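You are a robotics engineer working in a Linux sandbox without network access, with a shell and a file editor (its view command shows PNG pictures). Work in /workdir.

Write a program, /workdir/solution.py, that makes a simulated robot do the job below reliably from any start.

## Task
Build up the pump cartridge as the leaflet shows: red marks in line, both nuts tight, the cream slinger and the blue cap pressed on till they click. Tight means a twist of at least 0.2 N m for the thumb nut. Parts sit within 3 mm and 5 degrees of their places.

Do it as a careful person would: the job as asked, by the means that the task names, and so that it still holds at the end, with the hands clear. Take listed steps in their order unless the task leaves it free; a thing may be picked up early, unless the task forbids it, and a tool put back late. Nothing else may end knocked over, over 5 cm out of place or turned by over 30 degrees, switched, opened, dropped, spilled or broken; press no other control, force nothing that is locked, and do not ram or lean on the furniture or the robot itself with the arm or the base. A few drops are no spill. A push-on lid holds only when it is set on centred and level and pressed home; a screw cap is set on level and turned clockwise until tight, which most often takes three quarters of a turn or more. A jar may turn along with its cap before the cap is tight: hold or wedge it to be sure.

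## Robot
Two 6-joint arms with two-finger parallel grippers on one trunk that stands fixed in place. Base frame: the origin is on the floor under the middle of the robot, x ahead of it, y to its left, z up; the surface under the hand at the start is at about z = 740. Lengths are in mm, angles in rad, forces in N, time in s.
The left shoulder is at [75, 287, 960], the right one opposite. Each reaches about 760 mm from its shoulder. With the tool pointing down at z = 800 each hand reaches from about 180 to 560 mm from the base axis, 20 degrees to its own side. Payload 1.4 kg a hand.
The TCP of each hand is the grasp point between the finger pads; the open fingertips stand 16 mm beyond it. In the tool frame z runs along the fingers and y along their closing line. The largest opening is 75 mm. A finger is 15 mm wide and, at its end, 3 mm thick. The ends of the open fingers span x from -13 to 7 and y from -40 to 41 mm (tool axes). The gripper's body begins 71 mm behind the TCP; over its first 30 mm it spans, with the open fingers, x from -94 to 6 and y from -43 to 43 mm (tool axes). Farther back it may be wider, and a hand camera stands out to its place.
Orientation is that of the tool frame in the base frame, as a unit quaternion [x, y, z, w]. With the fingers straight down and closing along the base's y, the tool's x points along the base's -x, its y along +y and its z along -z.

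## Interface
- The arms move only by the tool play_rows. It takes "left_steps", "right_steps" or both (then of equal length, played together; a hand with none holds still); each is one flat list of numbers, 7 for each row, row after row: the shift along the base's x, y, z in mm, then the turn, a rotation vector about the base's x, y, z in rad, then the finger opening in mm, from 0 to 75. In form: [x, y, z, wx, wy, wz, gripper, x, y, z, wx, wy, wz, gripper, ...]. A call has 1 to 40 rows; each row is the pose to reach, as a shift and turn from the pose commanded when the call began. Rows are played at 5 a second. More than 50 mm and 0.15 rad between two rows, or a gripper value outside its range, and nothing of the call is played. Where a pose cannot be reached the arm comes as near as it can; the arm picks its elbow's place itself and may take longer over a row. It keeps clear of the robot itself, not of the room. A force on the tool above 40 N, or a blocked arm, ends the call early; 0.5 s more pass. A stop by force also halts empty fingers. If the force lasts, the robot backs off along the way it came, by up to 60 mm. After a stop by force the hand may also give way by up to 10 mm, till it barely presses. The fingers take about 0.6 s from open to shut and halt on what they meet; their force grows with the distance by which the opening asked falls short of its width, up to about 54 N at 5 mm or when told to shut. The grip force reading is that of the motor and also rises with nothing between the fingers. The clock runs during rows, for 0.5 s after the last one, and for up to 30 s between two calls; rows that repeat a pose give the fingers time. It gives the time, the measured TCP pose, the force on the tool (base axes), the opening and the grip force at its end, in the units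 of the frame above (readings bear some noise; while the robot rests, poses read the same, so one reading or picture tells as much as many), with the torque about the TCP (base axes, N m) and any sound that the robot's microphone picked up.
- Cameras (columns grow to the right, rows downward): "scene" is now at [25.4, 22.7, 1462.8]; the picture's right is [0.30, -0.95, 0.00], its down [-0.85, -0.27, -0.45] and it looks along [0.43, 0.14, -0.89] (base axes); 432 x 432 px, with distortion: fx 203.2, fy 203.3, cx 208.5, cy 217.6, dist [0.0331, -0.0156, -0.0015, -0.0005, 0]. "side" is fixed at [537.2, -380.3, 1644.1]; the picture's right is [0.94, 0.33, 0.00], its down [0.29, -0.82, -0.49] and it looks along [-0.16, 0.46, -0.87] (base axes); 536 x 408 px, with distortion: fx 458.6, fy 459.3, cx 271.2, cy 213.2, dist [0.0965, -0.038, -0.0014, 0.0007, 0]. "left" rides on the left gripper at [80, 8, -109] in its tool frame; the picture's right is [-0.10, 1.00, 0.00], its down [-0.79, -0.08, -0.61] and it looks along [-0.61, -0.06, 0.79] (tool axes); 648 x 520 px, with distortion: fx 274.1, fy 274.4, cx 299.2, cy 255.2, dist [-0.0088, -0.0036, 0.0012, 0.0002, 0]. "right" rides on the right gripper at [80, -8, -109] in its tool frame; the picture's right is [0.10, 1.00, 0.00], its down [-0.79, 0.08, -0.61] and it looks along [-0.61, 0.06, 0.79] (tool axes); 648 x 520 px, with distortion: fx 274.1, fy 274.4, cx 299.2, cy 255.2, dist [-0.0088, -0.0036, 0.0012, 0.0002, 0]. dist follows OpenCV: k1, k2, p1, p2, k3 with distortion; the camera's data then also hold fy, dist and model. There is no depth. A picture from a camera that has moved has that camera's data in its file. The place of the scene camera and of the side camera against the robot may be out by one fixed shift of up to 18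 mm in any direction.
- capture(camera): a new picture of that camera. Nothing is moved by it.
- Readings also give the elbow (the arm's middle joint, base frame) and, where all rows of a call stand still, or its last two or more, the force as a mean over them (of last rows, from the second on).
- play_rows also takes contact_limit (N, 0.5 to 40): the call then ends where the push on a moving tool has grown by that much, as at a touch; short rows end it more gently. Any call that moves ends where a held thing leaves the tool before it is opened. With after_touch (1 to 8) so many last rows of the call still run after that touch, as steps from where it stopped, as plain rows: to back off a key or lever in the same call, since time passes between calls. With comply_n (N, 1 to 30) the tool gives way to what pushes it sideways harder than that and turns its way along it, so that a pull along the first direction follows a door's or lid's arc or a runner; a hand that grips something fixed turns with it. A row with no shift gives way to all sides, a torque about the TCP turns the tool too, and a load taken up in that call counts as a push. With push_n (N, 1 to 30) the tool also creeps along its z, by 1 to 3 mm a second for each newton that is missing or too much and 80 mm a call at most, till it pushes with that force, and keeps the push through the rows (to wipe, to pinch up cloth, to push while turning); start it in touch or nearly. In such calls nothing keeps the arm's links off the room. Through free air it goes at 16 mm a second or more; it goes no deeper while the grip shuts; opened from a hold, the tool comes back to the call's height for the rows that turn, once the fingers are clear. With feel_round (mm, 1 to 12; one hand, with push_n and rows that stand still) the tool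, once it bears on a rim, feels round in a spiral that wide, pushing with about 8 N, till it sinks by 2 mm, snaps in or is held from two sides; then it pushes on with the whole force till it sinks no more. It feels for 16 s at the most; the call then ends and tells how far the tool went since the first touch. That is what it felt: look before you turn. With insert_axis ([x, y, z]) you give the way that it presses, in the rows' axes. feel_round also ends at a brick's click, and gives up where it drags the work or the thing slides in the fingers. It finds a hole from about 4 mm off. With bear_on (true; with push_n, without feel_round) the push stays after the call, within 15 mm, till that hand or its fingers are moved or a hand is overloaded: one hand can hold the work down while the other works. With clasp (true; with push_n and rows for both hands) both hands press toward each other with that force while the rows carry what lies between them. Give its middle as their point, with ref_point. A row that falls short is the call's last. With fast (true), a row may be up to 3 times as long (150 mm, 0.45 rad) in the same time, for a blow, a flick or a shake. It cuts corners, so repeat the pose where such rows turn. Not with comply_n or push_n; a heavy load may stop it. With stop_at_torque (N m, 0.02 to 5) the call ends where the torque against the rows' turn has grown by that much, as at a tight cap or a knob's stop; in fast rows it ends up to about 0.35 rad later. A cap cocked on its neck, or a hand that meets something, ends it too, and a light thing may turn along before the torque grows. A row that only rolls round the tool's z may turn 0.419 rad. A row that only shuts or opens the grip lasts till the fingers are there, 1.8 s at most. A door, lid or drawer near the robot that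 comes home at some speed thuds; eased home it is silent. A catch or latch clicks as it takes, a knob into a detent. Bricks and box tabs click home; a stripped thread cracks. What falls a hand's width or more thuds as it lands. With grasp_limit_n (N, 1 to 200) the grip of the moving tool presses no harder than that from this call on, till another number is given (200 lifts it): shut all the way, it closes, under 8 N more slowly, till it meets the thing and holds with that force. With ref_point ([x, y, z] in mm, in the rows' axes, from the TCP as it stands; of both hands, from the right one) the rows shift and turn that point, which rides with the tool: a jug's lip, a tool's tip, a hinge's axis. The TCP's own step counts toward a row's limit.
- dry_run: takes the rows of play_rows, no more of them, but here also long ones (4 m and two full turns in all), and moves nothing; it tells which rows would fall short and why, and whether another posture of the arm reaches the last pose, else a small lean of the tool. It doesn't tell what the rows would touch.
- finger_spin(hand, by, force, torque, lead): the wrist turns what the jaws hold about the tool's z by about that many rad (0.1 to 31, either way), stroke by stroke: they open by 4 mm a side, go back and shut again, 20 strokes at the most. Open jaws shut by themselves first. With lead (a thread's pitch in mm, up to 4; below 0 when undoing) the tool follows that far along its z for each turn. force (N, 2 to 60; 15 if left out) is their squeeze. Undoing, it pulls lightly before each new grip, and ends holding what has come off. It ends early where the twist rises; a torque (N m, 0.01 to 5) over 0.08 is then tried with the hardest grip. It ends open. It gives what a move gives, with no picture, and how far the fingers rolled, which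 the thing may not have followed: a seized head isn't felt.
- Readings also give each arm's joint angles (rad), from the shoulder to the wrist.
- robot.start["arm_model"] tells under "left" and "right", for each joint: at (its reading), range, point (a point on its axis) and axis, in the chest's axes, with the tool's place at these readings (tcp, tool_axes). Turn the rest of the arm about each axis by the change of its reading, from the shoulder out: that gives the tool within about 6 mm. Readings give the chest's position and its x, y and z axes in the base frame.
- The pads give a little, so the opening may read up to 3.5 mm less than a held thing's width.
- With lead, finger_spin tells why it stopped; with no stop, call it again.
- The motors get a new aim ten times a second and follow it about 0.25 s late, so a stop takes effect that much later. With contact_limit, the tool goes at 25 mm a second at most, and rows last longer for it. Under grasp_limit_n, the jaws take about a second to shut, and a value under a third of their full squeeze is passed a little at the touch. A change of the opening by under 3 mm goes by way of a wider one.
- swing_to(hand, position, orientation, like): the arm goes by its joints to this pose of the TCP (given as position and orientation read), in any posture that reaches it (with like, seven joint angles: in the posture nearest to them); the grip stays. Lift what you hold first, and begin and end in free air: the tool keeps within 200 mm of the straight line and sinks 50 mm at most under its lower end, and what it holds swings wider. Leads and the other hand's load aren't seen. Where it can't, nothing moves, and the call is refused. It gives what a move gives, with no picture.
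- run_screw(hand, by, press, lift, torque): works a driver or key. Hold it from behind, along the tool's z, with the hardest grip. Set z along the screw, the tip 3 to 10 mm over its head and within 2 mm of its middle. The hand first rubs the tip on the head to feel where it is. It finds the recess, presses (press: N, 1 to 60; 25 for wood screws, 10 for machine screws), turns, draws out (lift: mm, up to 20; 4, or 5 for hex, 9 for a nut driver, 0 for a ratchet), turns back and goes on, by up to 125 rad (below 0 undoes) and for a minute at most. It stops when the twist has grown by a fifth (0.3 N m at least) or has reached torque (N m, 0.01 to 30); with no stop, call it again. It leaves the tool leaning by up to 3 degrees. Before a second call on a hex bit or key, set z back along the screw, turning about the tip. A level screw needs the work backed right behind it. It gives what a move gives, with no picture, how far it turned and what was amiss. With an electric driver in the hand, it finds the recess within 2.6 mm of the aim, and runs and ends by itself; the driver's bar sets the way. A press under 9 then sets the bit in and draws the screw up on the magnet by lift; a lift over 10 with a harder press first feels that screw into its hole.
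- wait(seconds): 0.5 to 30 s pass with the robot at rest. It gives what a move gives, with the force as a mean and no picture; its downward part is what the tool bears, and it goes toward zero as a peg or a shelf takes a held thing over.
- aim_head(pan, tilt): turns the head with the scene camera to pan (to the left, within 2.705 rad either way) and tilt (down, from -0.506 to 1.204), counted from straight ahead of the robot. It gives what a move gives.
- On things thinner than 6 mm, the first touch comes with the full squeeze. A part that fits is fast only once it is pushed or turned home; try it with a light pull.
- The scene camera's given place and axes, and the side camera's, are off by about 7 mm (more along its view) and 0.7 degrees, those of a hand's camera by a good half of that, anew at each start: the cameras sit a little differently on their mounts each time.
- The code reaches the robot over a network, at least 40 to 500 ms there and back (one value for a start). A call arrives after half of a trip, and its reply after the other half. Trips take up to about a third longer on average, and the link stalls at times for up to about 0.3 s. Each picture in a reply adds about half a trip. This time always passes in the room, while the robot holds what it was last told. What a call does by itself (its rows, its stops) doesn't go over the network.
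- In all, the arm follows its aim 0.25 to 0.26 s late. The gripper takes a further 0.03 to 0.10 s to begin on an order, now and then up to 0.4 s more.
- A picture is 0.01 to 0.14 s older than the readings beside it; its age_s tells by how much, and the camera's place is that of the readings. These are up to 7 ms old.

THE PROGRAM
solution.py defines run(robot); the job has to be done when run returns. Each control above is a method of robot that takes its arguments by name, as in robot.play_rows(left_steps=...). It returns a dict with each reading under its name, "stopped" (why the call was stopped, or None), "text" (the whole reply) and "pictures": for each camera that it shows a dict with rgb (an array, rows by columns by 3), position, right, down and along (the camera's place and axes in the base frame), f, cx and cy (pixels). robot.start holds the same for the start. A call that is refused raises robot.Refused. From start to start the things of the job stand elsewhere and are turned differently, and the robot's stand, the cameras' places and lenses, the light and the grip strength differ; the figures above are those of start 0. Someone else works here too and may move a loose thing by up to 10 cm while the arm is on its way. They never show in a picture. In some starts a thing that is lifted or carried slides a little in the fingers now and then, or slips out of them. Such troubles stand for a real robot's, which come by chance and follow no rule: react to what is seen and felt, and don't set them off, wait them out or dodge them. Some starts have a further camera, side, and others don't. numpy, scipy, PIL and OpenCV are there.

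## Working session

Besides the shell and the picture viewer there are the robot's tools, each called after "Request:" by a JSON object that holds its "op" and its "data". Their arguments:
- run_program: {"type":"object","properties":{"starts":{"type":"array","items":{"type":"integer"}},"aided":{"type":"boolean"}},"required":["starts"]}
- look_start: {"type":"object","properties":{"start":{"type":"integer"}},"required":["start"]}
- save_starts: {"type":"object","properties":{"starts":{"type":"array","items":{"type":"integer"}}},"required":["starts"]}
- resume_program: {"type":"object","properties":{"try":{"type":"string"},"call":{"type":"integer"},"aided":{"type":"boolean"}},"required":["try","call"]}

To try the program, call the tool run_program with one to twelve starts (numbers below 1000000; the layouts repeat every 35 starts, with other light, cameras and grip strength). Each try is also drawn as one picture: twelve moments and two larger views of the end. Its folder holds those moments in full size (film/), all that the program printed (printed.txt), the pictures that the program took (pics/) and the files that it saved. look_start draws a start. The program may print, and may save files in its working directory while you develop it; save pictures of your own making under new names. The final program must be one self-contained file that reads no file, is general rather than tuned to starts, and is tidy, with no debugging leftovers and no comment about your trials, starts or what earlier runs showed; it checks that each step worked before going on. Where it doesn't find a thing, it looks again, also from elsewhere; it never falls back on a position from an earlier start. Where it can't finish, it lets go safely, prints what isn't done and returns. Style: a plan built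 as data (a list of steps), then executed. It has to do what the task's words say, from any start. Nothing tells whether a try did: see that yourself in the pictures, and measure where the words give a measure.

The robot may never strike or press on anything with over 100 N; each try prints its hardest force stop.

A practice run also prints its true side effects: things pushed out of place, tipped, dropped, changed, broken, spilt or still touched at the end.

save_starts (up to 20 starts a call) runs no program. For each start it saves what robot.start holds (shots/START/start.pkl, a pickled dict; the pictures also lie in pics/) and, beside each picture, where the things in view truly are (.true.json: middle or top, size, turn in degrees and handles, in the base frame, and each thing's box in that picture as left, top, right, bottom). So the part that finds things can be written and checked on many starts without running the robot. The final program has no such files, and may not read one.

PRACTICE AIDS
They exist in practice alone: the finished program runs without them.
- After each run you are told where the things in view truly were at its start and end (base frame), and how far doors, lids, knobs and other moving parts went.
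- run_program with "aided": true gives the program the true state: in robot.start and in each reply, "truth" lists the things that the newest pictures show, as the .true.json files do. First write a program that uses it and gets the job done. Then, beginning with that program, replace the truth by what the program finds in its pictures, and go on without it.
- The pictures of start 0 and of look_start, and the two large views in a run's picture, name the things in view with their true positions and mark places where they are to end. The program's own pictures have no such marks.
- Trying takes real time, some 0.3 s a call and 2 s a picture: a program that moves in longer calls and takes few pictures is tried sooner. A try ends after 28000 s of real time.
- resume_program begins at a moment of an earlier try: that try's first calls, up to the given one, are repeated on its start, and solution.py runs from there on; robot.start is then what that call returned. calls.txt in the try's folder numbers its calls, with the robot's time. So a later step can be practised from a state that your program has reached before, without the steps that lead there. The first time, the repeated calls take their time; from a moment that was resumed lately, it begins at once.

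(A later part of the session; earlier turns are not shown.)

```bash
cd /workdir; ls; wc -l src/*.py; cat solution.py; ls dev; cat dev/x_full.py; cat dev/harness.py
```

```text
dev
pics
runs
shots
solution.py
src
start0
v
   266 src/a_geometry.py
   116 src/b_robot.py
   138 src/c_parts.py
   175 src/d_vision.py
   237 src/e_world.py
   216 src/f_find.py
   190 src/g_clear.py
   167 src/h_hands.py
   222 src/i_grips.py
   198 src/j_survey.py
   186 src/k_handle.py
   436 src/m_job.py
    16 src/z_run.py
  2563 total
import sys;sys.path.insert(0,'/workdir/dev')
import core
for f in ('harness','x1'): exec(compile(open(f'/workdir/dev/{f}.py').read(),f'/workdir/dev/{f}.py','exec'),core.__dict__)
run=core.run
007_start0.fit
007_start0.obs
007_start26.fit
007_start26.obs
__pycache__
a.log
cal.pkl
cl.py
core.py
e1.py
e2.py
ed.py
harness.py
layouts.pkl
lg
lib0.py
lib1.py
mk_layouts.py
mock.py
mont.py
show.py
sm.py
survey_sol.py
sv105.pkl
sv106.pkl
sv107.pkl
sv108.pkl
sv109.pkl
sv110.pkl
sv111.pkl
sv112.pkl
sv113.pkl
sv114.pkl
sv115.pkl
sv116.pkl
sv117.pkl
sv118.pkl
sv119.pkl
sv120.pkl
sv121.pkl
sv122.pkl
sv123.pkl
sv124.pkl
sv125.pkl
sv126.pkl
sv127.pkl
sv128.pkl
t1.py
t10.py
t11.py
t12.py
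t13.py
t14.py
t15.py
t16.py
t17.py
t18.py
t19.py
t2.py
t20.py
t21.py
t22.py
t23.py
t24.py
t25.py
t26.py
t27.py
t28.py
t29.py
t3.py
t30.py
t31.py
t32.py
t33.py
t4.py
t5.py
t6.py
t7.py
t8.py
t9.py
vis0.py
x1.py
x_dry.py
x_full.py
ATTEMPTS=4;LIMIT[0]=4200
def main(robot):
    f=Fitter(robot);w=f.world
    f.persist(f.survey);say('found',len(w.things),[(t.kind.name,round(t.merit,2)) for t in w.things if t.merit<.4]);checkpoint(f,'survey')
    try: f.persist(f.bring_stand_near)
    except Trouble as e: say('GAVE UP stand',e)
    checkpoint(f,'stand')
    for k,st in enumerate(PLAN):
        try:
            if st.on is STAND or any(t.fitted for t in w.all(st.on)): f.persist(f.carry_out,st)
        except TimeUp: raise
        except Exception as e:
            say('GAVE UP',st.kind.name,repr(e))
            if not isinstance(e,Trouble): traceback.print_exc(file=LOG)
            if st.kind in PLATES: break
            with suppress(Trouble): f.recover()
        checkpoint(f,f'{k+1} {st.kind.name}')
    f.persist(f.leave)
    for p in range(2):
        by_nearness(w,w.stand.centre)[0].look_at(ring(w.stand.centre+40*Z,100),(25,65)[p]);say('END',[(t['name'].split()[-1],) for t in TRUTH.get('now',[])].__len__(),truth(None))
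run=guarded(main)
"""dev: logging wrapper round the real program"""

import traceback
LOG=open('log.txt','a');T0=time.time();N=[0];TRUTH={};CALLS=[]
def say(*a): print(f'{N[0]:4d}',*[np.round(x,2) if isinstance(x,(np.ndarray,float)) else x for x in a],file=LOG,flush=True)
class Spy:
    def __init__(s,r): s.r=r;s.start=r.start;s.Refused=r.Refused
    def __reduce__(s): return (int,())
    def __getattr__(s,name):
        def f(**kw):
            if time.time()-T0>LIMIT[0] or os.path.exists('/workdir/STOP'): raise TimeUp()
            r=getattr(s.r,name)(**kw);N[0]+=1
            ex=[l for l in r['text'].split('\n') if not l.startswith(('left_','right_','time','chest','head','stops so'))and 'allow' not in l]
            if name!='capture' and (ex or r['stopped']): say('!!',name,r['stopped'],ex)
            if r.get('truth') and name=='capture': TRUTH['now']=r['truth']
            return r
        return f
def truth(kind):
    tr=TRUTH.get('now',[]);st=[t for t in tr if 'stand' in t['name']]
    if not st: return None
    S=inv(flat(*st[0]['centre'][:2],740,st[0]['yaw']*DEG))
    return [(apply(S,t['centre'])[:2].round(1).tolist(),t['foot_top_z'][0]-740,round(wrap(t['yaw']-st[0]['yaw'],360)),t['tilt']) for t in tr if (kind is None or t['name']==kind.name or kind.name.split()[-1]==t['name'].split()[-1] and kind in (WASHER,VALVE,CAP,SLINGER)) and norm(apply(S,t['centre'])[:2])<70]
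os.makedirs('d',exist_ok=True)
_look=Hand.look
def look(s):
    p=_look(s);p.n=N[0];cv2.imwrite(f'd/{p.n:04d}.jpg',p.rgb[...,::-1],[1,97,cv2.IMWRITE_JPEG_SAMPLING_FACTOR,cv2.IMWRITE_JPEG_SAMPLING_FACTOR_444]);keep(s.world,p,'look',s.T[:3,3]);return p
def keep(s,p,name,c): pickle.dump((p.T,p.focal,p.middle,p.distortion,TRUTH.get('now'),[(t.kind.name,t.T) for t in s.things],[(a.opening,a.T) for a in s.arms],name,c),open(f'd/{p.n:04d}.pkl','wb'))
Hand.look=look
_sight=World.sight
def sight(s,picture,arm,frame,shape,least=.45):
    before=inv(arm.camera.T)@frame.T;f=_sight(s,picture,arm,frame,shape,least)
    if s.bench is not None and least<9:
        name=frame.kind.name if isinstance(frame,Thing) else 'fingers';c=apply(f.T,shape.centre)
        say('   see',arm.name[0],name,f'q={f.quality:.2f} n={f.seen:.0f} d={picture.distance(c):.0f}',(untwist(inv(before)@inv(arm.camera.T)@frame.T)/np.repeat([1,DEG],3)).round(1))
        keep(s,picture,name,apply(frame.T,shape.centre))
    return f
World.sight=sight
_play=Hand.play
def play(s,postures,*a,**k):
    try: return _play(s,postures,*a,**k)
    finally: CALLS.append((N[0],s.name,s.chain.inverse(s.command),s.q,s.force,s.torque,s.goal,s.held and s.held.kind.name))
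Hand.play=play
_settle=Hand.settle
def settle(s,*a,**k):
    r=_settle(s,*a,**k);say('   settle',s.name[0],s.T[:3,3]-s.forward(s.goal)[:3,3],'bias',(s.bias*np.repeat([1,1000],3)).round(1));return r
Hand.settle=settle
def trace(name,fmt=lambda a,r:''):
    owner,_,attr=name.rpartition('.');g=getattr(globals()[owner],attr) if owner else globals()[attr]
    def f(*a,**k):
        t=time.process_time()
        try: r=g(*a,**k)
        except Trouble as e: say(name,'TROUBLE',e);raise
        say(name,fmt(a,r),f'[{time.process_time()-t:.1f}s]');return r
    setattr(globals()[owner],attr,f) if owner else globals().__setitem__(attr,f)
def lean(T): return round(180-tilt_of(T)/DEG)
trace('identify',lambda a,r:f'{a[1][:3,3]} {r.kind and r.kind.name} {r.merit:.2f} tilt {r.kind and round(tilt_of(r.T)/DEG)}')
trace('Fitter.choose_grip',lambda a,r:f'{a[1].kind.name} at {a[2][:3,3].round()} cost {r[0]:.2f} '+(f'{r[1].name} w={r[2].width} lean={lean(a[2]@r[2].G)}' if r[1] else ''))
trace('close_on',lambda a,r:f'{a[0].opening} of {a[2].width}')
for n in ('pass_on','sweep','Hand.back_off','Fitter.press','Fitter.tighten','Fitter.line_up'): trace(n)
trace('set_down',lambda a,r:f'{a[1][:3,3].round()}')
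trace('close_looks',lambda a,r:f'{a[1].round()} {a[2]} {[p.n for p in r]}')
trace('seek',lambda a,r:f'{a[1].name} {[(t.centre.round(),round(tilt_of(t.T)/DEG)) for t in a[0].all(a[1])]} true {ab(a[1])}')
trace('seek_stand',lambda a,r:f'{a[0].stand.centre.round()} {yaw_of(a[0].stand.T)/DEG:.0f} true {ab(STAND)}')
trace('plan_slide',lambda a,r:f'{r[0]} {[t.kind.name for t in r[1]]}')
trace('slide_stand',lambda a,r:f'{a[0].stand.centre.round()}')
trace('Fitter.tap',lambda a,r:f'{a[4]} aim {a[5][:2].round(1)} {r[0].round(1)} {r[1].round(1)} F {a[1].force}')
trace('Fitter.lower',lambda a,r:f'{a[0].offset(a[1].held,a[2]).round(1)} lean {lean(a[1].T)} {a[1].name}')
trace('Fitter.is_caught',lambda a,r:r)
trace('Fitter.is_tight',lambda a,r:f'{r} {a[1].torque} {a[1].opening}')
trace('stroke',lambda a,r:f'{a[0].name} {r[0]:.1f} {r[2]:.1f}')
trace('Fitter.bear_down',lambda a,r:f'{a[0].world.clicks} {a[1].force}')
trace('Fitter.inspect',lambda a,r:f'{np.round(r,2)} {[p.n for p in a[2]]} {truth(a[1].kind)}')
def ab(k): return [(t['centre'],t['yaw'],t['tilt']) for t in TRUTH.get('now',[]) if t['name']==k.name or k.name.split()[-1]==t['name'].split()[-1] and k in (WASHER,VALVE,CAP,SLINGER,STAND)]
class TimeUp(Exception): pass
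LIMIT=[1e9]
_print=print
def print(*a,**k): _print(*a,**k) if k else say('PRINT',*a)
def checkpoint(f,tag):
    pickle.dump((f,N[0]),open(f'ck_{N[0]:04d}.pkl','wb'));say('==== checkpoint',tag,f'real {time.time()-T0:.0f}s cpu {time.process_time():.0f}s')
def restore(robot,path):
    f,N[0]=pickle.load(open(path,'rb'));f.world.robot=robot;return f
def guarded(main):
    def run(robot):
        try: main(Spy(robot))
        except Exception: traceback.print_exc(file=LOG);_print(traceback.format_exc()[-200:])
        finally: pickle.dump(CALLS,open('calls.pkl','wb'));say(f'end real {time.time()-T0:.0f}s cpu {time.process_time():.0f}s')
    return run
```

```bash
cd /workdir; cat src/a_geometry.py src/b_robot.py src/c_parts.py
```

```text
from contextlib import suppress
from dataclasses import dataclass, field
from functools import cached_property, lru_cache
from itertools import islice, pairwise, product

import cv2
import numpy as np
from scipy.sparse.csgraph import dijkstra
from scipy.spatial.distance import cdist
from scipy.spatial.transform import Rotation

# ---------------------------------------------------------------- geometry

DEG = np.pi / 180
X, Y, Z = np.eye(3)
norm = np.linalg.norm


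def rot(vector):
    return Rotation.from_rotvec(vector).as_matrix()


def rotvec(R):
    return Rotation.from_matrix(R).as_rotvec()


def pose(p=(0, 0, 0), R=np.eye(3)):
    """A 4 x 4 pose, or a stack of them."""
    T = np.zeros(np.broadcast_shapes(np.shape(p)[:-1], np.shape(R)[:-2]) + (4, 4))
    T[..., :3, :3], T[..., :3, 3], T[..., 3, 3] = R, p, 1
    return T


def turn(axis, angle):
    """The turn by an angle (or by each of many) about a unit axis."""
    K, angle = skew(axis), np.asarray(angle)[..., None, None]
    return pose(R=np.eye(3) + np.sin(angle) * K + (1 - np.cos(angle)) * (K @ K))


def flat(x, y, z, yaw=0.0):
    return pose((x, y, z)) @ turn(Z, yaw)


def inv(T):
    R = np.swapaxes(T[..., :3, :3], -1, -2)
    return pose(-(R @ T[..., :3, 3:])[..., 0], R)


def apply(T, points):
    shift = T[:3, 3] if T.ndim == 2 else T[..., None, :3, 3]
    return np.asarray(points) @ np.swapaxes(T[..., :3, :3], -1, -2) + shift


def twist(d):
    """The small motion with shift d[:3] and turn d[3:]."""
    return pose(d[:3], rot(d[3:]))


def untwist(T):
    return np.r_[T[:3, 3], rotvec(T[:3, :3])]


def skew(v):
    return np.array([[0, -v[2], v[1]], [v[2], 0, -v[0]], [-v[1], v[0], 0]])


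def adjoint(T):
    """Carries a small motion from the frame T into the frame that T is given in."""
    A = np.zeros((6, 6))
    A[:3, :3] = A[3:, 3:] = T[:3, :3]
    A[:3, 3:] = skew(T[:3, 3]) @ T[:3, :3]
    return A


def between(A, B, shares):
    """Poses on the straight way from A to B."""
    d = np.outer(shares, untwist(inv(A) @ B))
    return A @ pose(d[:, :3], rot(d[:, 3:]))


def shifted(T, shift):
    return pose(shift) @ T


def raised(T, height):
    return shifted(T, np.multiply.outer(height, Z))


def yaw_of(T):
    return np.arctan2(T[1, 0] - T[0, 1], T[0, 0] + T[1, 1])


def tilt_of(T):
    return np.arccos(np.clip(T[..., 2, 2], -1, 1))


def wrap(angle, period=2 * np.pi):
    return (angle + period / 2) % period - period / 2


def unit(v):
    return v / np.maximum(norm(v, axis=-1, keepdims=True), 1e-9)


def circle(diameter, x=0.0, y=0.0):
    a = np.linspace(0, 2 * np.pi, 32 if diameter > 15 else 20, endpoint=False)
    return np.c_[x + diameter / 2 * np.cos(a), y + diameter / 2 * np.sin(a)]


def oblong(length, width, radius=0.0, x=0.0, y=0.0):
    arc = np.linspace(0, np.pi / 2, 10) if radius else [0]
    return np.array([[x + sx * (length / 2 - radius) + radius * np.cos(a + k * np.pi / 2),
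                      y + sy * (width / 2 - radius) + radius * np.sin(a + k * np.pi / 2)]
                     for k, (sx, sy) in enumerate([(1, 1), (-1, 1), (-1, -1), (1, -1)]) for a in arc])


def angles(count):
    return np.arange(count) * 2 * np.pi / count


def scatter(shift, angle, axes=np.eye(4)):
    """The covariance of a pose that is off by about so many mm and degrees along and about the given axes."""
    spread = adjoint(axes) * np.r_[np.ones(3) * shift, np.ones(3) * angle * DEG]
    return spread @ spread.T


def rim(outline, z, step):
    """Points along a closed outline, each with the piece of the outline it stands for and the side it is on."""
    sides = np.roll(outline, -1, 0) - outline
    ends = np.r_[0, np.cumsum(norm(sides, axis=1))]
    count = max(int(ends[-1] / step), 16)
    s = (np.arange(count) + 0.5) * ends[-1] / count
    side = np.searchsorted(ends, s) - 1
    way = unit(sides)[side]
    xy = outline[side] + way * (s - ends[side])[:, None]
    return np.c_[xy, np.full(count, z), way * ends[-1] / count, np.zeros(count)], side


FOOT, TOP, SIDE, HOLE = range(4)


class Solid:
    """A convex outline drawn up from z0 to z1, where it may have become another one (top).

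    Bores (diameter, x, y) go right through; pits and sockets are outlines sunk into its top and its foot.
    Its edges may appear up to about `soft` mm from where they are drawn.
    """

    def __init__(self, outline, z0, z1, top=None, bores=(), pits=(), sockets=(), soft=0.15):
        top = outline if top is None else top
        self.z0, self.z1, self.bores, self.soft = z0, z1, bores, soft
        self.low, self.high = (np.c_[xy, np.full(len(xy), z)] for xy, z in ((outline, z0), (top, z1)))
        self.corners = np.r_[self.low, self.high]
        self.centre = (self.corners.min(0) + self.corners.max(0)) / 2
        self.radius = norm(self.corners - self.centre, axis=1).max()
        self.step = 0.7 + self.radius / 30
        normals = unit(np.cross(np.roll(self.low, -1, 0) - self.low, self.high - self.low))
        self.planes = np.r_[normals, [-Z, Z]]
        self.limits = np.r_[(normals * self.low).sum(1), -z0, z1]
        self._list_edges((outline, top), (sockets, pits))

    def _list_edges(self, outlines, hollows):
        """Each edge point goes with the two faces that meet there."""
        n, edges, faces = len(self.low), [], []

        def add(points, kind, one, other):
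            edges.append(np.c_[points, np.full(len(points), kind)])
            faces.append(np.c_[np.broadcast_to(one, len(points)), np.broadcast_to(other, len(points))])

        for kind, z in ((FOOT, self.z0), (TOP, self.z1)):
            way = np.repeat([1, 1 if kind == TOP else -1], 3)
            points, side = rim(outlines[kind], z, self.step)
            add(points * way, kind, n + kind, side)
            for hole in [circle(*bore) for bore in self.bores] + list(hollows[kind]):
                add(rim(hole, z, self.step)[0] * way, HOLE, n + kind, n + kind)
        count = int(np.ceil((self.z1 - self.z0) / self.step))
        for k, (low, high) in enumerate(zip(self.low, self.high)):
            piece = (high - low) / count
            add(np.c_[low + np.outer(np.arange(count) + 0.5, piece), np.tile(piece, (count, 1))], SIDE, k, (k - 1) % n)
        self.all_edges, self.faces = np.vstack(edges), np.vstack(faces).T
        bend = (self.planes[self.faces[0]] * self.planes[self.faces[1]]).sum(1)
        self.sharp = (bend < 0.8) | (self.all_edges[:, 6] == HOLE)

    def edges(self, eye):
        """The edges that face the eye, as rows of point, piece and kind."""
        one, other = (self.planes @ eye > self.limits)[self.faces]
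        keep = (one != other) | (one & self.sharp)
        edges = self.all_edges[keep]
        edges[(edges[:, 6] == SIDE) & ~one[keep], 3:6] *= -1
        return edges

    def hides(self, points, eye, grow):
        """Which of the points have this solid, grown by so much, between them and the eye."""
        rays = points - eye
        rate = rays @ self.planes.T
        t = (self.limits + grow - self.planes @ eye) / np.where(rate == 0, 1e-9, rate)
        enter = np.where(rate < 0, t, 0).max(1)
        leave = np.where(rate >= 0, t, 1).min(1, initial=1)
        hidden = enter < leave
        for diameter, x, y in self.bores:
            ends = eye[:2] - (x, y) + np.stack([enter, leave])[..., None] * rays[:, :2]
            hidden &= norm(ends, axis=2).max(0) > diameter / 2 - grow
        return hidden

    def distance(self, points):
        """How far points lie outside the solid (below zero: inside)."""
        out = points @ self.planes.T - self.limits
        side, end = out[:, :-2].max(1), out[:, -2:].max(1)
        for diameter, x, y in self.bores:
            side = np.maximum(side, diameter / 2 - np.hypot(points[:, 0] - x, points[:, 1] - y))
        return np.where((side > 0) & (end > 0), np.hypot(side, end), np.maximum(side, end))


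class Shape:
    """Several solids in one frame."""

    def __init__(self, *solids):
        self.solids = solids
        self.corners = np.vstack([solid.corners for solid in solids])
        self.centre = (self.corners.min(0) + self.corners.max(0)) / 2
        self.radius = norm(self.corners - self.centre, axis=1).max()
        self.soft = np.outer([solid.soft for solid in solids], [3.0, 1, 1, 1]).ravel()

    @cached_property
    def cloud(self):
        """Points along all edges, a few mm apart."""
        points = np.vstack([self.corners, *[solid.all_edges[:, :3] for solid in self.solids]])
        return points[np.unique(np.round(points / (1 + self.radius / 30)), axis=0, return_index=True)[1]]

    @cached_property
    def skin(self):
        """Points all over the surface, and the way that it faces at each."""
        step = 0.8 + self.radius / 35
        grid = np.meshgrid(*map(np.arange, self.corners.min(0) - step / 2, self.corners.max(0) + step, [step] * 3))
        points = np.reshape(grid, (3, -1)).T
        points = points[np.abs(self.distance(points, 5) - step / 2) < step / 2]
        distance = self.distance(points, 5)[:, None]
        normals = unit(self.distance(points[:, None] + 0.01 * np.eye(3), 5) - distance)
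        return points - distance * normals, normals

    @cached_property
    def hull(self):
        """One plain solid round the whole."""
        if len(self.corners) == 8:
            return self.solids[0]
        size = np.ptp(self.corners, axis=0)
        return Solid(oblong(*size[:2], 0, *self.centre[:2]), *(self.centre[2] + size[2] * np.array([-0.5, 0.5])))

    def edges(self, eye):
        """The edges seen from the eye, as rows of point, piece and group (four kinds a solid)."""
        edges = np.vstack([solid.edges(eye) + np.r_[np.zeros(6), 4 * k] for k, solid in enumerate(self.solids)])
        if len(self.solids) > 1:
            edges = edges[~self.hides(edges[:, :3], eye, -0.05)]
        return edges

    def hides(self, points, eye, grow):
        return np.any([solid.hides(points, eye, grow) for solid in self.solids], axis=0)

    def distance(self, points, most):
        """How far each point is from the shape, counted up to `most`."""
        found = np.full(points.shape[:-1], float(most))
        for solid in self.solids:
            near = np.all(np.abs(points - solid.centre) < np.ptp(solid.corners, axis=0) / 2 + most, axis=-1)
            if near.any():
                found[near] = np.minimum(found[near], solid.distance(points[near]))
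        return found


# ---------------------------------------------------------------- the robot's build

TABLE = 740.0
CLEAR_HEIGHT = TABLE + 135
TIP = 16.0
PAD = np.array([0.8, 0, TIP - 4])
DOWN = turn(Y, np.pi)
WIDEST = 75.0
CAMERA = np.array([80.0, 7.8, -109.0])
CAMERA_BOX = [(70, -118), (91, -102), (107, -122), (86, -138)]
MID_POSTURE = np.array([0.4, 0.5, 1.5, 0.9, 1.57, 0.0])

# Cuts through a finger: z, its back and front along x, its inside and outside along y from the half opening.
FINGER = [(TIP, -5.4, 7, -0.1, 2.85), (-10.8, -28.5, 7, 0.6, 7.65), (-35, -50.2, 7, 2.25, 17.5), (-54, -90, 7, 4, 25),
          (-66, -94, 7, 4, 25)]
GRIPPER_BODY = [Solid(oblong(102, 86, x=-43), -101, -64), Solid(circle(62, x=-44), -190, -101)]
BASE_PLATE = Shape(Solid(oblong(336, 886), 790, 860))
WALL = Shape(Solid(oblong(2400, 400, y=-200), 700, 1700))


def finger(side, opening):
    """The solids of one finger, from its tip up."""
    cuts = [(z, oblong(front - back, outside - inside, 0, (front + back) / 2, side * (opening + inside + outside) / 2))
            for z, back, front, inside, outside in FINGER]
    return [Solid(low, z0, z1, top=high, soft=0.05) for (z1, high), (z0, low) in zip(cuts, cuts[1:])]


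@lru_cache(64)
def gripper(opening):
    return Shape(*finger(1, opening), *finger(-1, opening), *GRIPPER_BODY)


class Fingertips(Shape):
    """The fingers' ends as the hand's own camera sees them: dark shapes with nothing but an outline."""

    def __init__(self, opening):
        super().__init__(*finger(1, opening)[:2], *finger(-1, opening)[:2])
        for solid in self.solids:
            solid.sharp[:] = False

    def edges(self, eye):
        edges = super().edges(eye)
        return edges[(edges[:, 6] % 4 == SIDE) | (edges[:, 2] == TIP)]


class Chain:
    """The joints of one arm as it is built. Every method takes one posture or pose, or a stack of them."""

    RANGE = np.array([[-2.583, 3.019], [-1.536, 2.059], [0.035, 3.054], [-1.536, 1.536], [0.035, 3.107],
                      [-2.059, 2.059]])

    def __init__(self, side):
        self.side = side
        self.points = np.array([[x, side * 300, z] for x, z in
                                ((60, 919), (80, 960), (80, 1224), (20, 1469), (20, 1543), (20, 1543))], float)
        self.axes = np.array([-side * Z, Y, Y, Y, -side * X, Y])
        self.tool = pose((64, side * 133.7, 1543)) @ turn(X, side * np.pi / 2)
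        along = unit(np.array([-0.6094, -side * 0.0597, 0.7906]))
        right = unit(np.cross(along, Z))
        self.mount = pose(CAMERA * (1, side, 1), np.c_[right, np.cross(along, right), along])

    def frames(self, q):
        """The tool's pose, and a point on each joint's axis with that axis."""
        T, points, axes = pose(np.zeros(np.shape(q)[:-1] + (3,))), [], []
        for k, (point, axis) in enumerate(zip(self.points, self.axes)):
            points.append(T[..., :3, :3] @ point + T[..., :3, 3])
            axes.append(T[..., :3, :3] @ axis)
            joint = turn(axis, q[..., k])
            joint[..., :3, 3] = point - joint[..., :3, :3] @ point
            T = T @ joint
        return T @ self.tool, np.stack(points, -2), np.stack(axes, -2)

    def forward(self, q):
        return self.frames(q)[0]

    def inverse(self, T):
        """The posture for a pose of the tool; not a number where the arm is too short."""
        s, x, z = self.side, T[..., :3, 0], T[..., :3, 2]
        wrist = T[..., :3, 3] - 166.3 * z - 44 * x - (60, s * 300, 960)
        out = unit(wrist * (1, 1, 0))
        across = np.cross(Z, out)
        pitch = np.arctan2((z * out).sum(-1), z[..., 2]) % (2 * np.pi)
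        u, v = (wrist * out).sum(-1) - 20 - 74 * np.sin(pitch), wrist[..., 2] - 74 * np.cos(pitch)
        upper, fore = 264, np.hypot(60, 245)
        cos = (u * u + v * v - upper ** 2 - fore ** 2) / (2 * upper * fore)
        bend = np.arccos(np.where(np.abs(cos) < 0.99, cos, np.nan))
        shoulder = np.arctan2(u, v) - np.arctan2(fore * np.sin(bend), upper + fore * cos)
        elbow = bend + np.arctan2(60, 245)
        level = out * np.cos(pitch)[..., None] - Z * np.sin(pitch)[..., None]
        return np.stack([-s * np.arctan2(out[..., 1], out[..., 0]), shoulder, elbow, pitch - shoulder - elbow,
                         np.arccos(np.clip(-s * (z * across).sum(-1), -1, 1)),
                         np.arctan2(-s * (np.cross(level, x) * z).sum(-1), (level * x).sum(-1))], -1)

    def room(self, q):
        """How far a posture is from the nearest end of a joint's travel, or from a straight elbow or wrist."""
        ends = np.minimum(q - self.RANGE[:, 0], self.RANGE[:, 1] - q).min(-1)
        return np.nan_to_num(np.minimum.reduce([ends, q[..., 2] - 0.38, 1.35 - np.abs(q[..., 4] - np.pi / 2)]), nan=-1)

    def jacobian(self, q):
        """How the tool shifts and turns, in the base's axes, with each joint."""
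        T, points, axes = self.frames(q)
        return np.swapaxes(np.concatenate([np.cross(axes, T[..., None, :3, 3] - points), axes], -1), -1, -2)

    def weight(self, q, held=None):
        """The torque (N m) that the arm's own weight and that of a held thing put on each joint."""
        T, points, axes = self.frames(q)
        p = np.moveaxis(points, -2, 0)
        masses = [(1, 1.47, (p[1] + p[2]) / 2), (2, 0.98, (p[2] + p[3]) / 2), (3, 0.47, 0.2 * p[3] + 0.8 * p[4]),
                  (5, 1.1, p[4] + T[..., :3, :3] @ (6, 0, 67))]
        if held:
            masses.append((5, held.kind.mass, T[..., :3, :] @ held.local @ (*held.shape.centre, 1)))
        lever = sum(mass * (centre[..., None, :] - points) * (np.arange(6) <= joint)[:, None]
                    for joint, mass, centre in masses)
        return (lever[..., 0] * axes[..., 1] - lever[..., 1] * axes[..., 0]) * 9.81e-3


# ---------------------------------------------------------------- the parts

# Colours, as middle and spread of (log red/green, log green/blue, log brightness) against the wood round about.
WOOD = (0, 0, 0), (0.1, 0.12, 0.5)
STEEL = (-0.18, -0.33, 0), (0.07, 0.09, 2)
WHITE = (-0.18, -0.3, 0), (0.12, 0.15, 5)
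NAVY = (-0.37, -0.5, -0.2), (0.08, 0.09, 0.8)
BLACK = (-0.12, -0.25, -1.3), (0.09, 0.15, 0.5)
BROWN = (0.3, 0.12, -0.9), (0.1, 0.17, 0.6)
BRASS = (0.07, 0.6, 0), (0.13, 0.22, 1.2)
CREAM = (-0.15, -0.15, 0.5), (0.05, 0.07, 0.35)
BLUE = (-0.55, -0.82, -0.2), (0.17, 0.17, 1)
RED = (0.65, 0, -0.4), (0.15, 0.12, 0.8)


@dataclass(eq=False)
class Kind:
    """A sort of thing. Its frame lies in the middle of its foot; red marks face -y."""

    name: str
    colour: tuple
    shape: Shape
    alike: int = 1  # how many turns about z look the same (ROUND: all)
    reversible: bool = False
    mass: float = 0.0
    pinches: list = field(default_factory=list)

    @cached_property
    def size(self):
        return np.ptp(self.shape.corners, axis=0)

    @cached_property
    def end_for_end(self):
        return pose(self.shape.centre) @ turn(Y, np.pi) @ pose(-self.shape.centre)

    @cached_property
    def symmetries(self):
        turns = turn(Z, angles(self.alike))
        return np.concatenate([turns, turns @ self.end_for_end]) if self.reversible else turns


def pinch(across, width, z, x=0.0, y=0.0, cost=0.0):
    """A way to grip: the closing direction, the width there, the point between the pads, and how poor a way it is."""
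    return across, width, np.array([x, y, z], float), cost


ROUND = 24
STUDS = (40.8, -40.8)
PIN_HOLES = [(27.7, 17.1), (-27.7, 17.1)]
SLOT = oblong(9.4, 15.4)
PORT = 21.5
TRAY_SLOT = (96, -68, 0)


def plate(name, height, mass, *bores, alike=1):
    shape = Shape(Solid(oblong(104, 60, 21), 0, height, bores=[*bores, *[(7.8, x, 0) for x in STUDS]], soft=0.1))
    pinches = [pinch(Y, 60, z, x, cost=abs(x) / 15 + max(z / height - 0.55, 0)) for x in (0, 24, -24) for z in (5.5, 8.5)]
    if bores[0][0] > 40:
        pinches += [pinch(X, 31.5, height - 5, x, cost=2) for x in (36.2, -36.2)]
    return Kind(name, STEEL, shape, alike, mass=mass, pinches=pinches)


def vane(name, colour, height):
    pinches = [pinch(Y, 4, height - 1.5, x, cost=abs(x) / 15) for x in (0, 1.5, -1.5, 3.2, -3.2, 5, -5)]
    pinches += [pinch(X, 13, height - 1.5, cost=0.5)]
    return Kind(name, colour, Shape(Solid(oblong(13, 4), 0, height)), 2, True, 0.002, pinches)


def rotor_body(z0, z1, sockets=()):
    """A disc with two slots along x: two halves and the web between them."""
    arc = np.linspace(0, 1, 17) * (np.pi - 0.25) + 0.125
    half = 21 * np.c_[np.cos(arc), np.sin(arc)]
    return Solid(half, z0, z1), Solid(-half, z0, z1), Solid(oblong(15.2, 5.6), z0 - 0.1, z1 + 0.1, sockets=sockets)


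def body_pinches(*heights):
    return [pinch(rot(a * DEG * Z) @ Y, 42, z, cost=0.7) for a in (-60, -30, 0, 30, 60) for z in heights]


STAND = Kind("stand", NAVY, Shape(
    Solid(oblong(150, 110), 2.3, 13.7, soft=0.4),
    Solid(oblong(104, 60, 21), 13.7, 34, pits=[SLOT, *[circle(7.1, *hole) for hole in PIN_HOLES]]),
    *[Solid(circle(5.7, x), 34, 108.5, soft=0.3) for x in STUDS]),
    pinches=[pinch(Y, 60, 23, x, cost=abs(x) / 60) for x in (0, 24, -24)]
    + [pinch(rot(a * Z) @ X, 6, 47, x, cost=1) for x in STUDS for a in angles(16)[:8]])
STAND_SWEEP = Shape(Solid(oblong(190, 150), 0, 60))
LEAFLET = Kind("leaflet", WHITE, Shape(Solid(oblong(170, 420), 0, 262, top=oblong(4, 420, x=68), soft=2)))
PLATE_TRAY = Kind("plate tray", WOOD, Shape(Solid(oblong(280, 260), 0, 15, soft=0.5,
                                                  pits=[oblong(15.4, 9.4, 0, *TRAY_SLOT[:2])])))
PARTS_TRAY = Kind("parts tray", WOOD, Shape(Solid(oblong(280, 240), 0, 15, soft=0.5, pits=[
    oblong(5.4, 14.7, 0, -105, -25), oblong(5.4, 14.7, 0, -105, -80),
    circle(18.6, 30, 70), circle(7, 100, 75), circle(7, 100, 5)])))

THICK_RING = plate("thick stator ring", 22, 0.66, (48, 0, 2), *[(7.6, *hole) for hole in PIN_HOLES])
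MIDDLE_PLATE = plate("middle plate", 10, 0.42, (19.3, 0, 0), alike=2)
THIN_RING = plate("thin stator ring", 16, 0.48, (48, 0, 2))
COVER = plate("end cover", 12, 0.5, (18.5, 0, 0), (7, 0, PORT), (7, 0, -PORT))
TALL_ROTOR = Kind(
    "tall rotor", STEEL,
    Shape(*rotor_body(10.5, 32), Solid(oblong(8, 13.6), 32, 52, soft=0.3), Solid(oblong(8, 13.6), 0, 10.5, soft=0.3)),
    alike=2, mass=0.25, pinches=[pinch(X, 8, 42), pinch(Y, 14, 42), *body_pinches(18, 26)])
SHORT_ROTOR = Kind(
    "short rotor", STEEL, Shape(*rotor_body(0, 15.5, [SLOT]), Solid(circle(12), 15.5, 44, soft=0.3)),
    alike=2, mass=0.18, pinches=[*[pinch(rot(a * Z) @ X, 12, 31) for a in angles(12)[:6]], *body_pinches(8)])
LONG_VANE = vane("long vane", BLACK, 21)
SHORT_VANE = vane("short vane", BROWN, 15)
PIN = Kind("dowel pin", STEEL, Shape(Solid(circle(4.2), 0, 1.3, top=circle(5.9)), Solid(circle(5.9), 1.3, 24.7),
                                     Solid(circle(5.9), 24.7, 26, top=circle(4.2))),
           ROUND, True, 0.005, [pinch(Y, 6, 20), pinch(Y, 6, 22.5, cost=0.3)])
WASHER = Kind("washer", STEEL, Shape(Solid(circle(18), 0, 4, bores=[(7.6, 0, 0)])), ROUND, True, 0.005,
              [pinch(Y, 18, 2), pinch(Y, 18, 4.3, cost=0.5), pinch(Z, 4, 2, 8, cost=1)])
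NUT = Kind("thumb nut", BRASS, Shape(Solid(circle(14.6), 0, 6.6, bores=[(7, 0, 0)], soft=0.3),
                                     Solid(circle(25.2), 6.6, 17.7, bores=[(7, 0, 0)], soft=0.3)),
           ROUND, mass=0.06, pinches=[pinch(Y, 24.5, 11), pinch(Y, 24.5, 14, cost=0.4), pinch(Y, 15, 0.5, cost=0.8),
                                      pinch(Z, 18, 9, 5, cost=1), pinch(Y, 24.5, 17.5, cost=1.5)])
BUSH = Kind("bearing bush", BRASS, Shape(Solid(circle(17), 0, 9, bores=[(13.4, 0, 0)]),
                                         Solid(circle(23.4), 9, 16.7, bores=[(13.4, 0, 0)], soft=0.25)),
            ROUND, mass=0.03, pinches=[pinch(Y, 24, 14.5), pinch(Y, 24, 16, cost=0.3), pinch(Y, 17, 3, cost=0.8)])
SLINGER = Kind("slinger", CREAM, Shape(Solid(circle(23.6), 0, 11.8, sockets=[circle(13)], soft=0.25)),
               ROUND, mass=0.005, pinches=[pinch(Y, 24, 7), pinch(Y, 24, 9, cost=0.3), pinch(Y, 24, 3, cost=0.3),
                                            pinch(Y, 24, 12.5, cost=1.5)])
CAP = Kind("blue cap", BLUE, Shape(Solid(circle(6), 0, 8.8), Solid(circle(13.8), 8.8, 24.6, soft=0.25)),
           ROUND, mass=0.003, pinches=[pinch(Y, 14, 19), pinch(Y, 14, 22.5, cost=0.3), pinch(Y, 6, 3, cost=0.6)])
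VALVE = Kind("red valve", RED, Shape(Solid(circle(6), 0, 8.6), Solid(circle(13.6), 8.6, 18, soft=0.25),
                                     Solid(circle(13.6), 18, 19.5, top=circle(10.6), soft=0.25)),
             ROUND, mass=0.003, pinches=[pinch(Y, 14, 14), pinch(Y, 14, 16.5, cost=0.3), pinch(Y, 6, 2, cost=0.6),
                                          pinch(Y, 14, 19, cost=1.5)])

PLATES = [THICK_RING, MIDDLE_PLATE, THIN_RING, COVER]
MARKED = [THICK_RING, THIN_RING, COVER]
ROTORS = [TALL_ROTOR, SHORT_ROTOR]

# The holders that the parts tray has for some of the parts, in the tray's frame.
NESTS = {LONG_VANE: [flat(-105, y, 9, np.pi / 2) for y in (85, 30)],
         PIN: [flat(-40, y, 6) for y in (85, 30)],
         WASHER: [flat(-40, y, 22) for y in (-25, -80)]}
```

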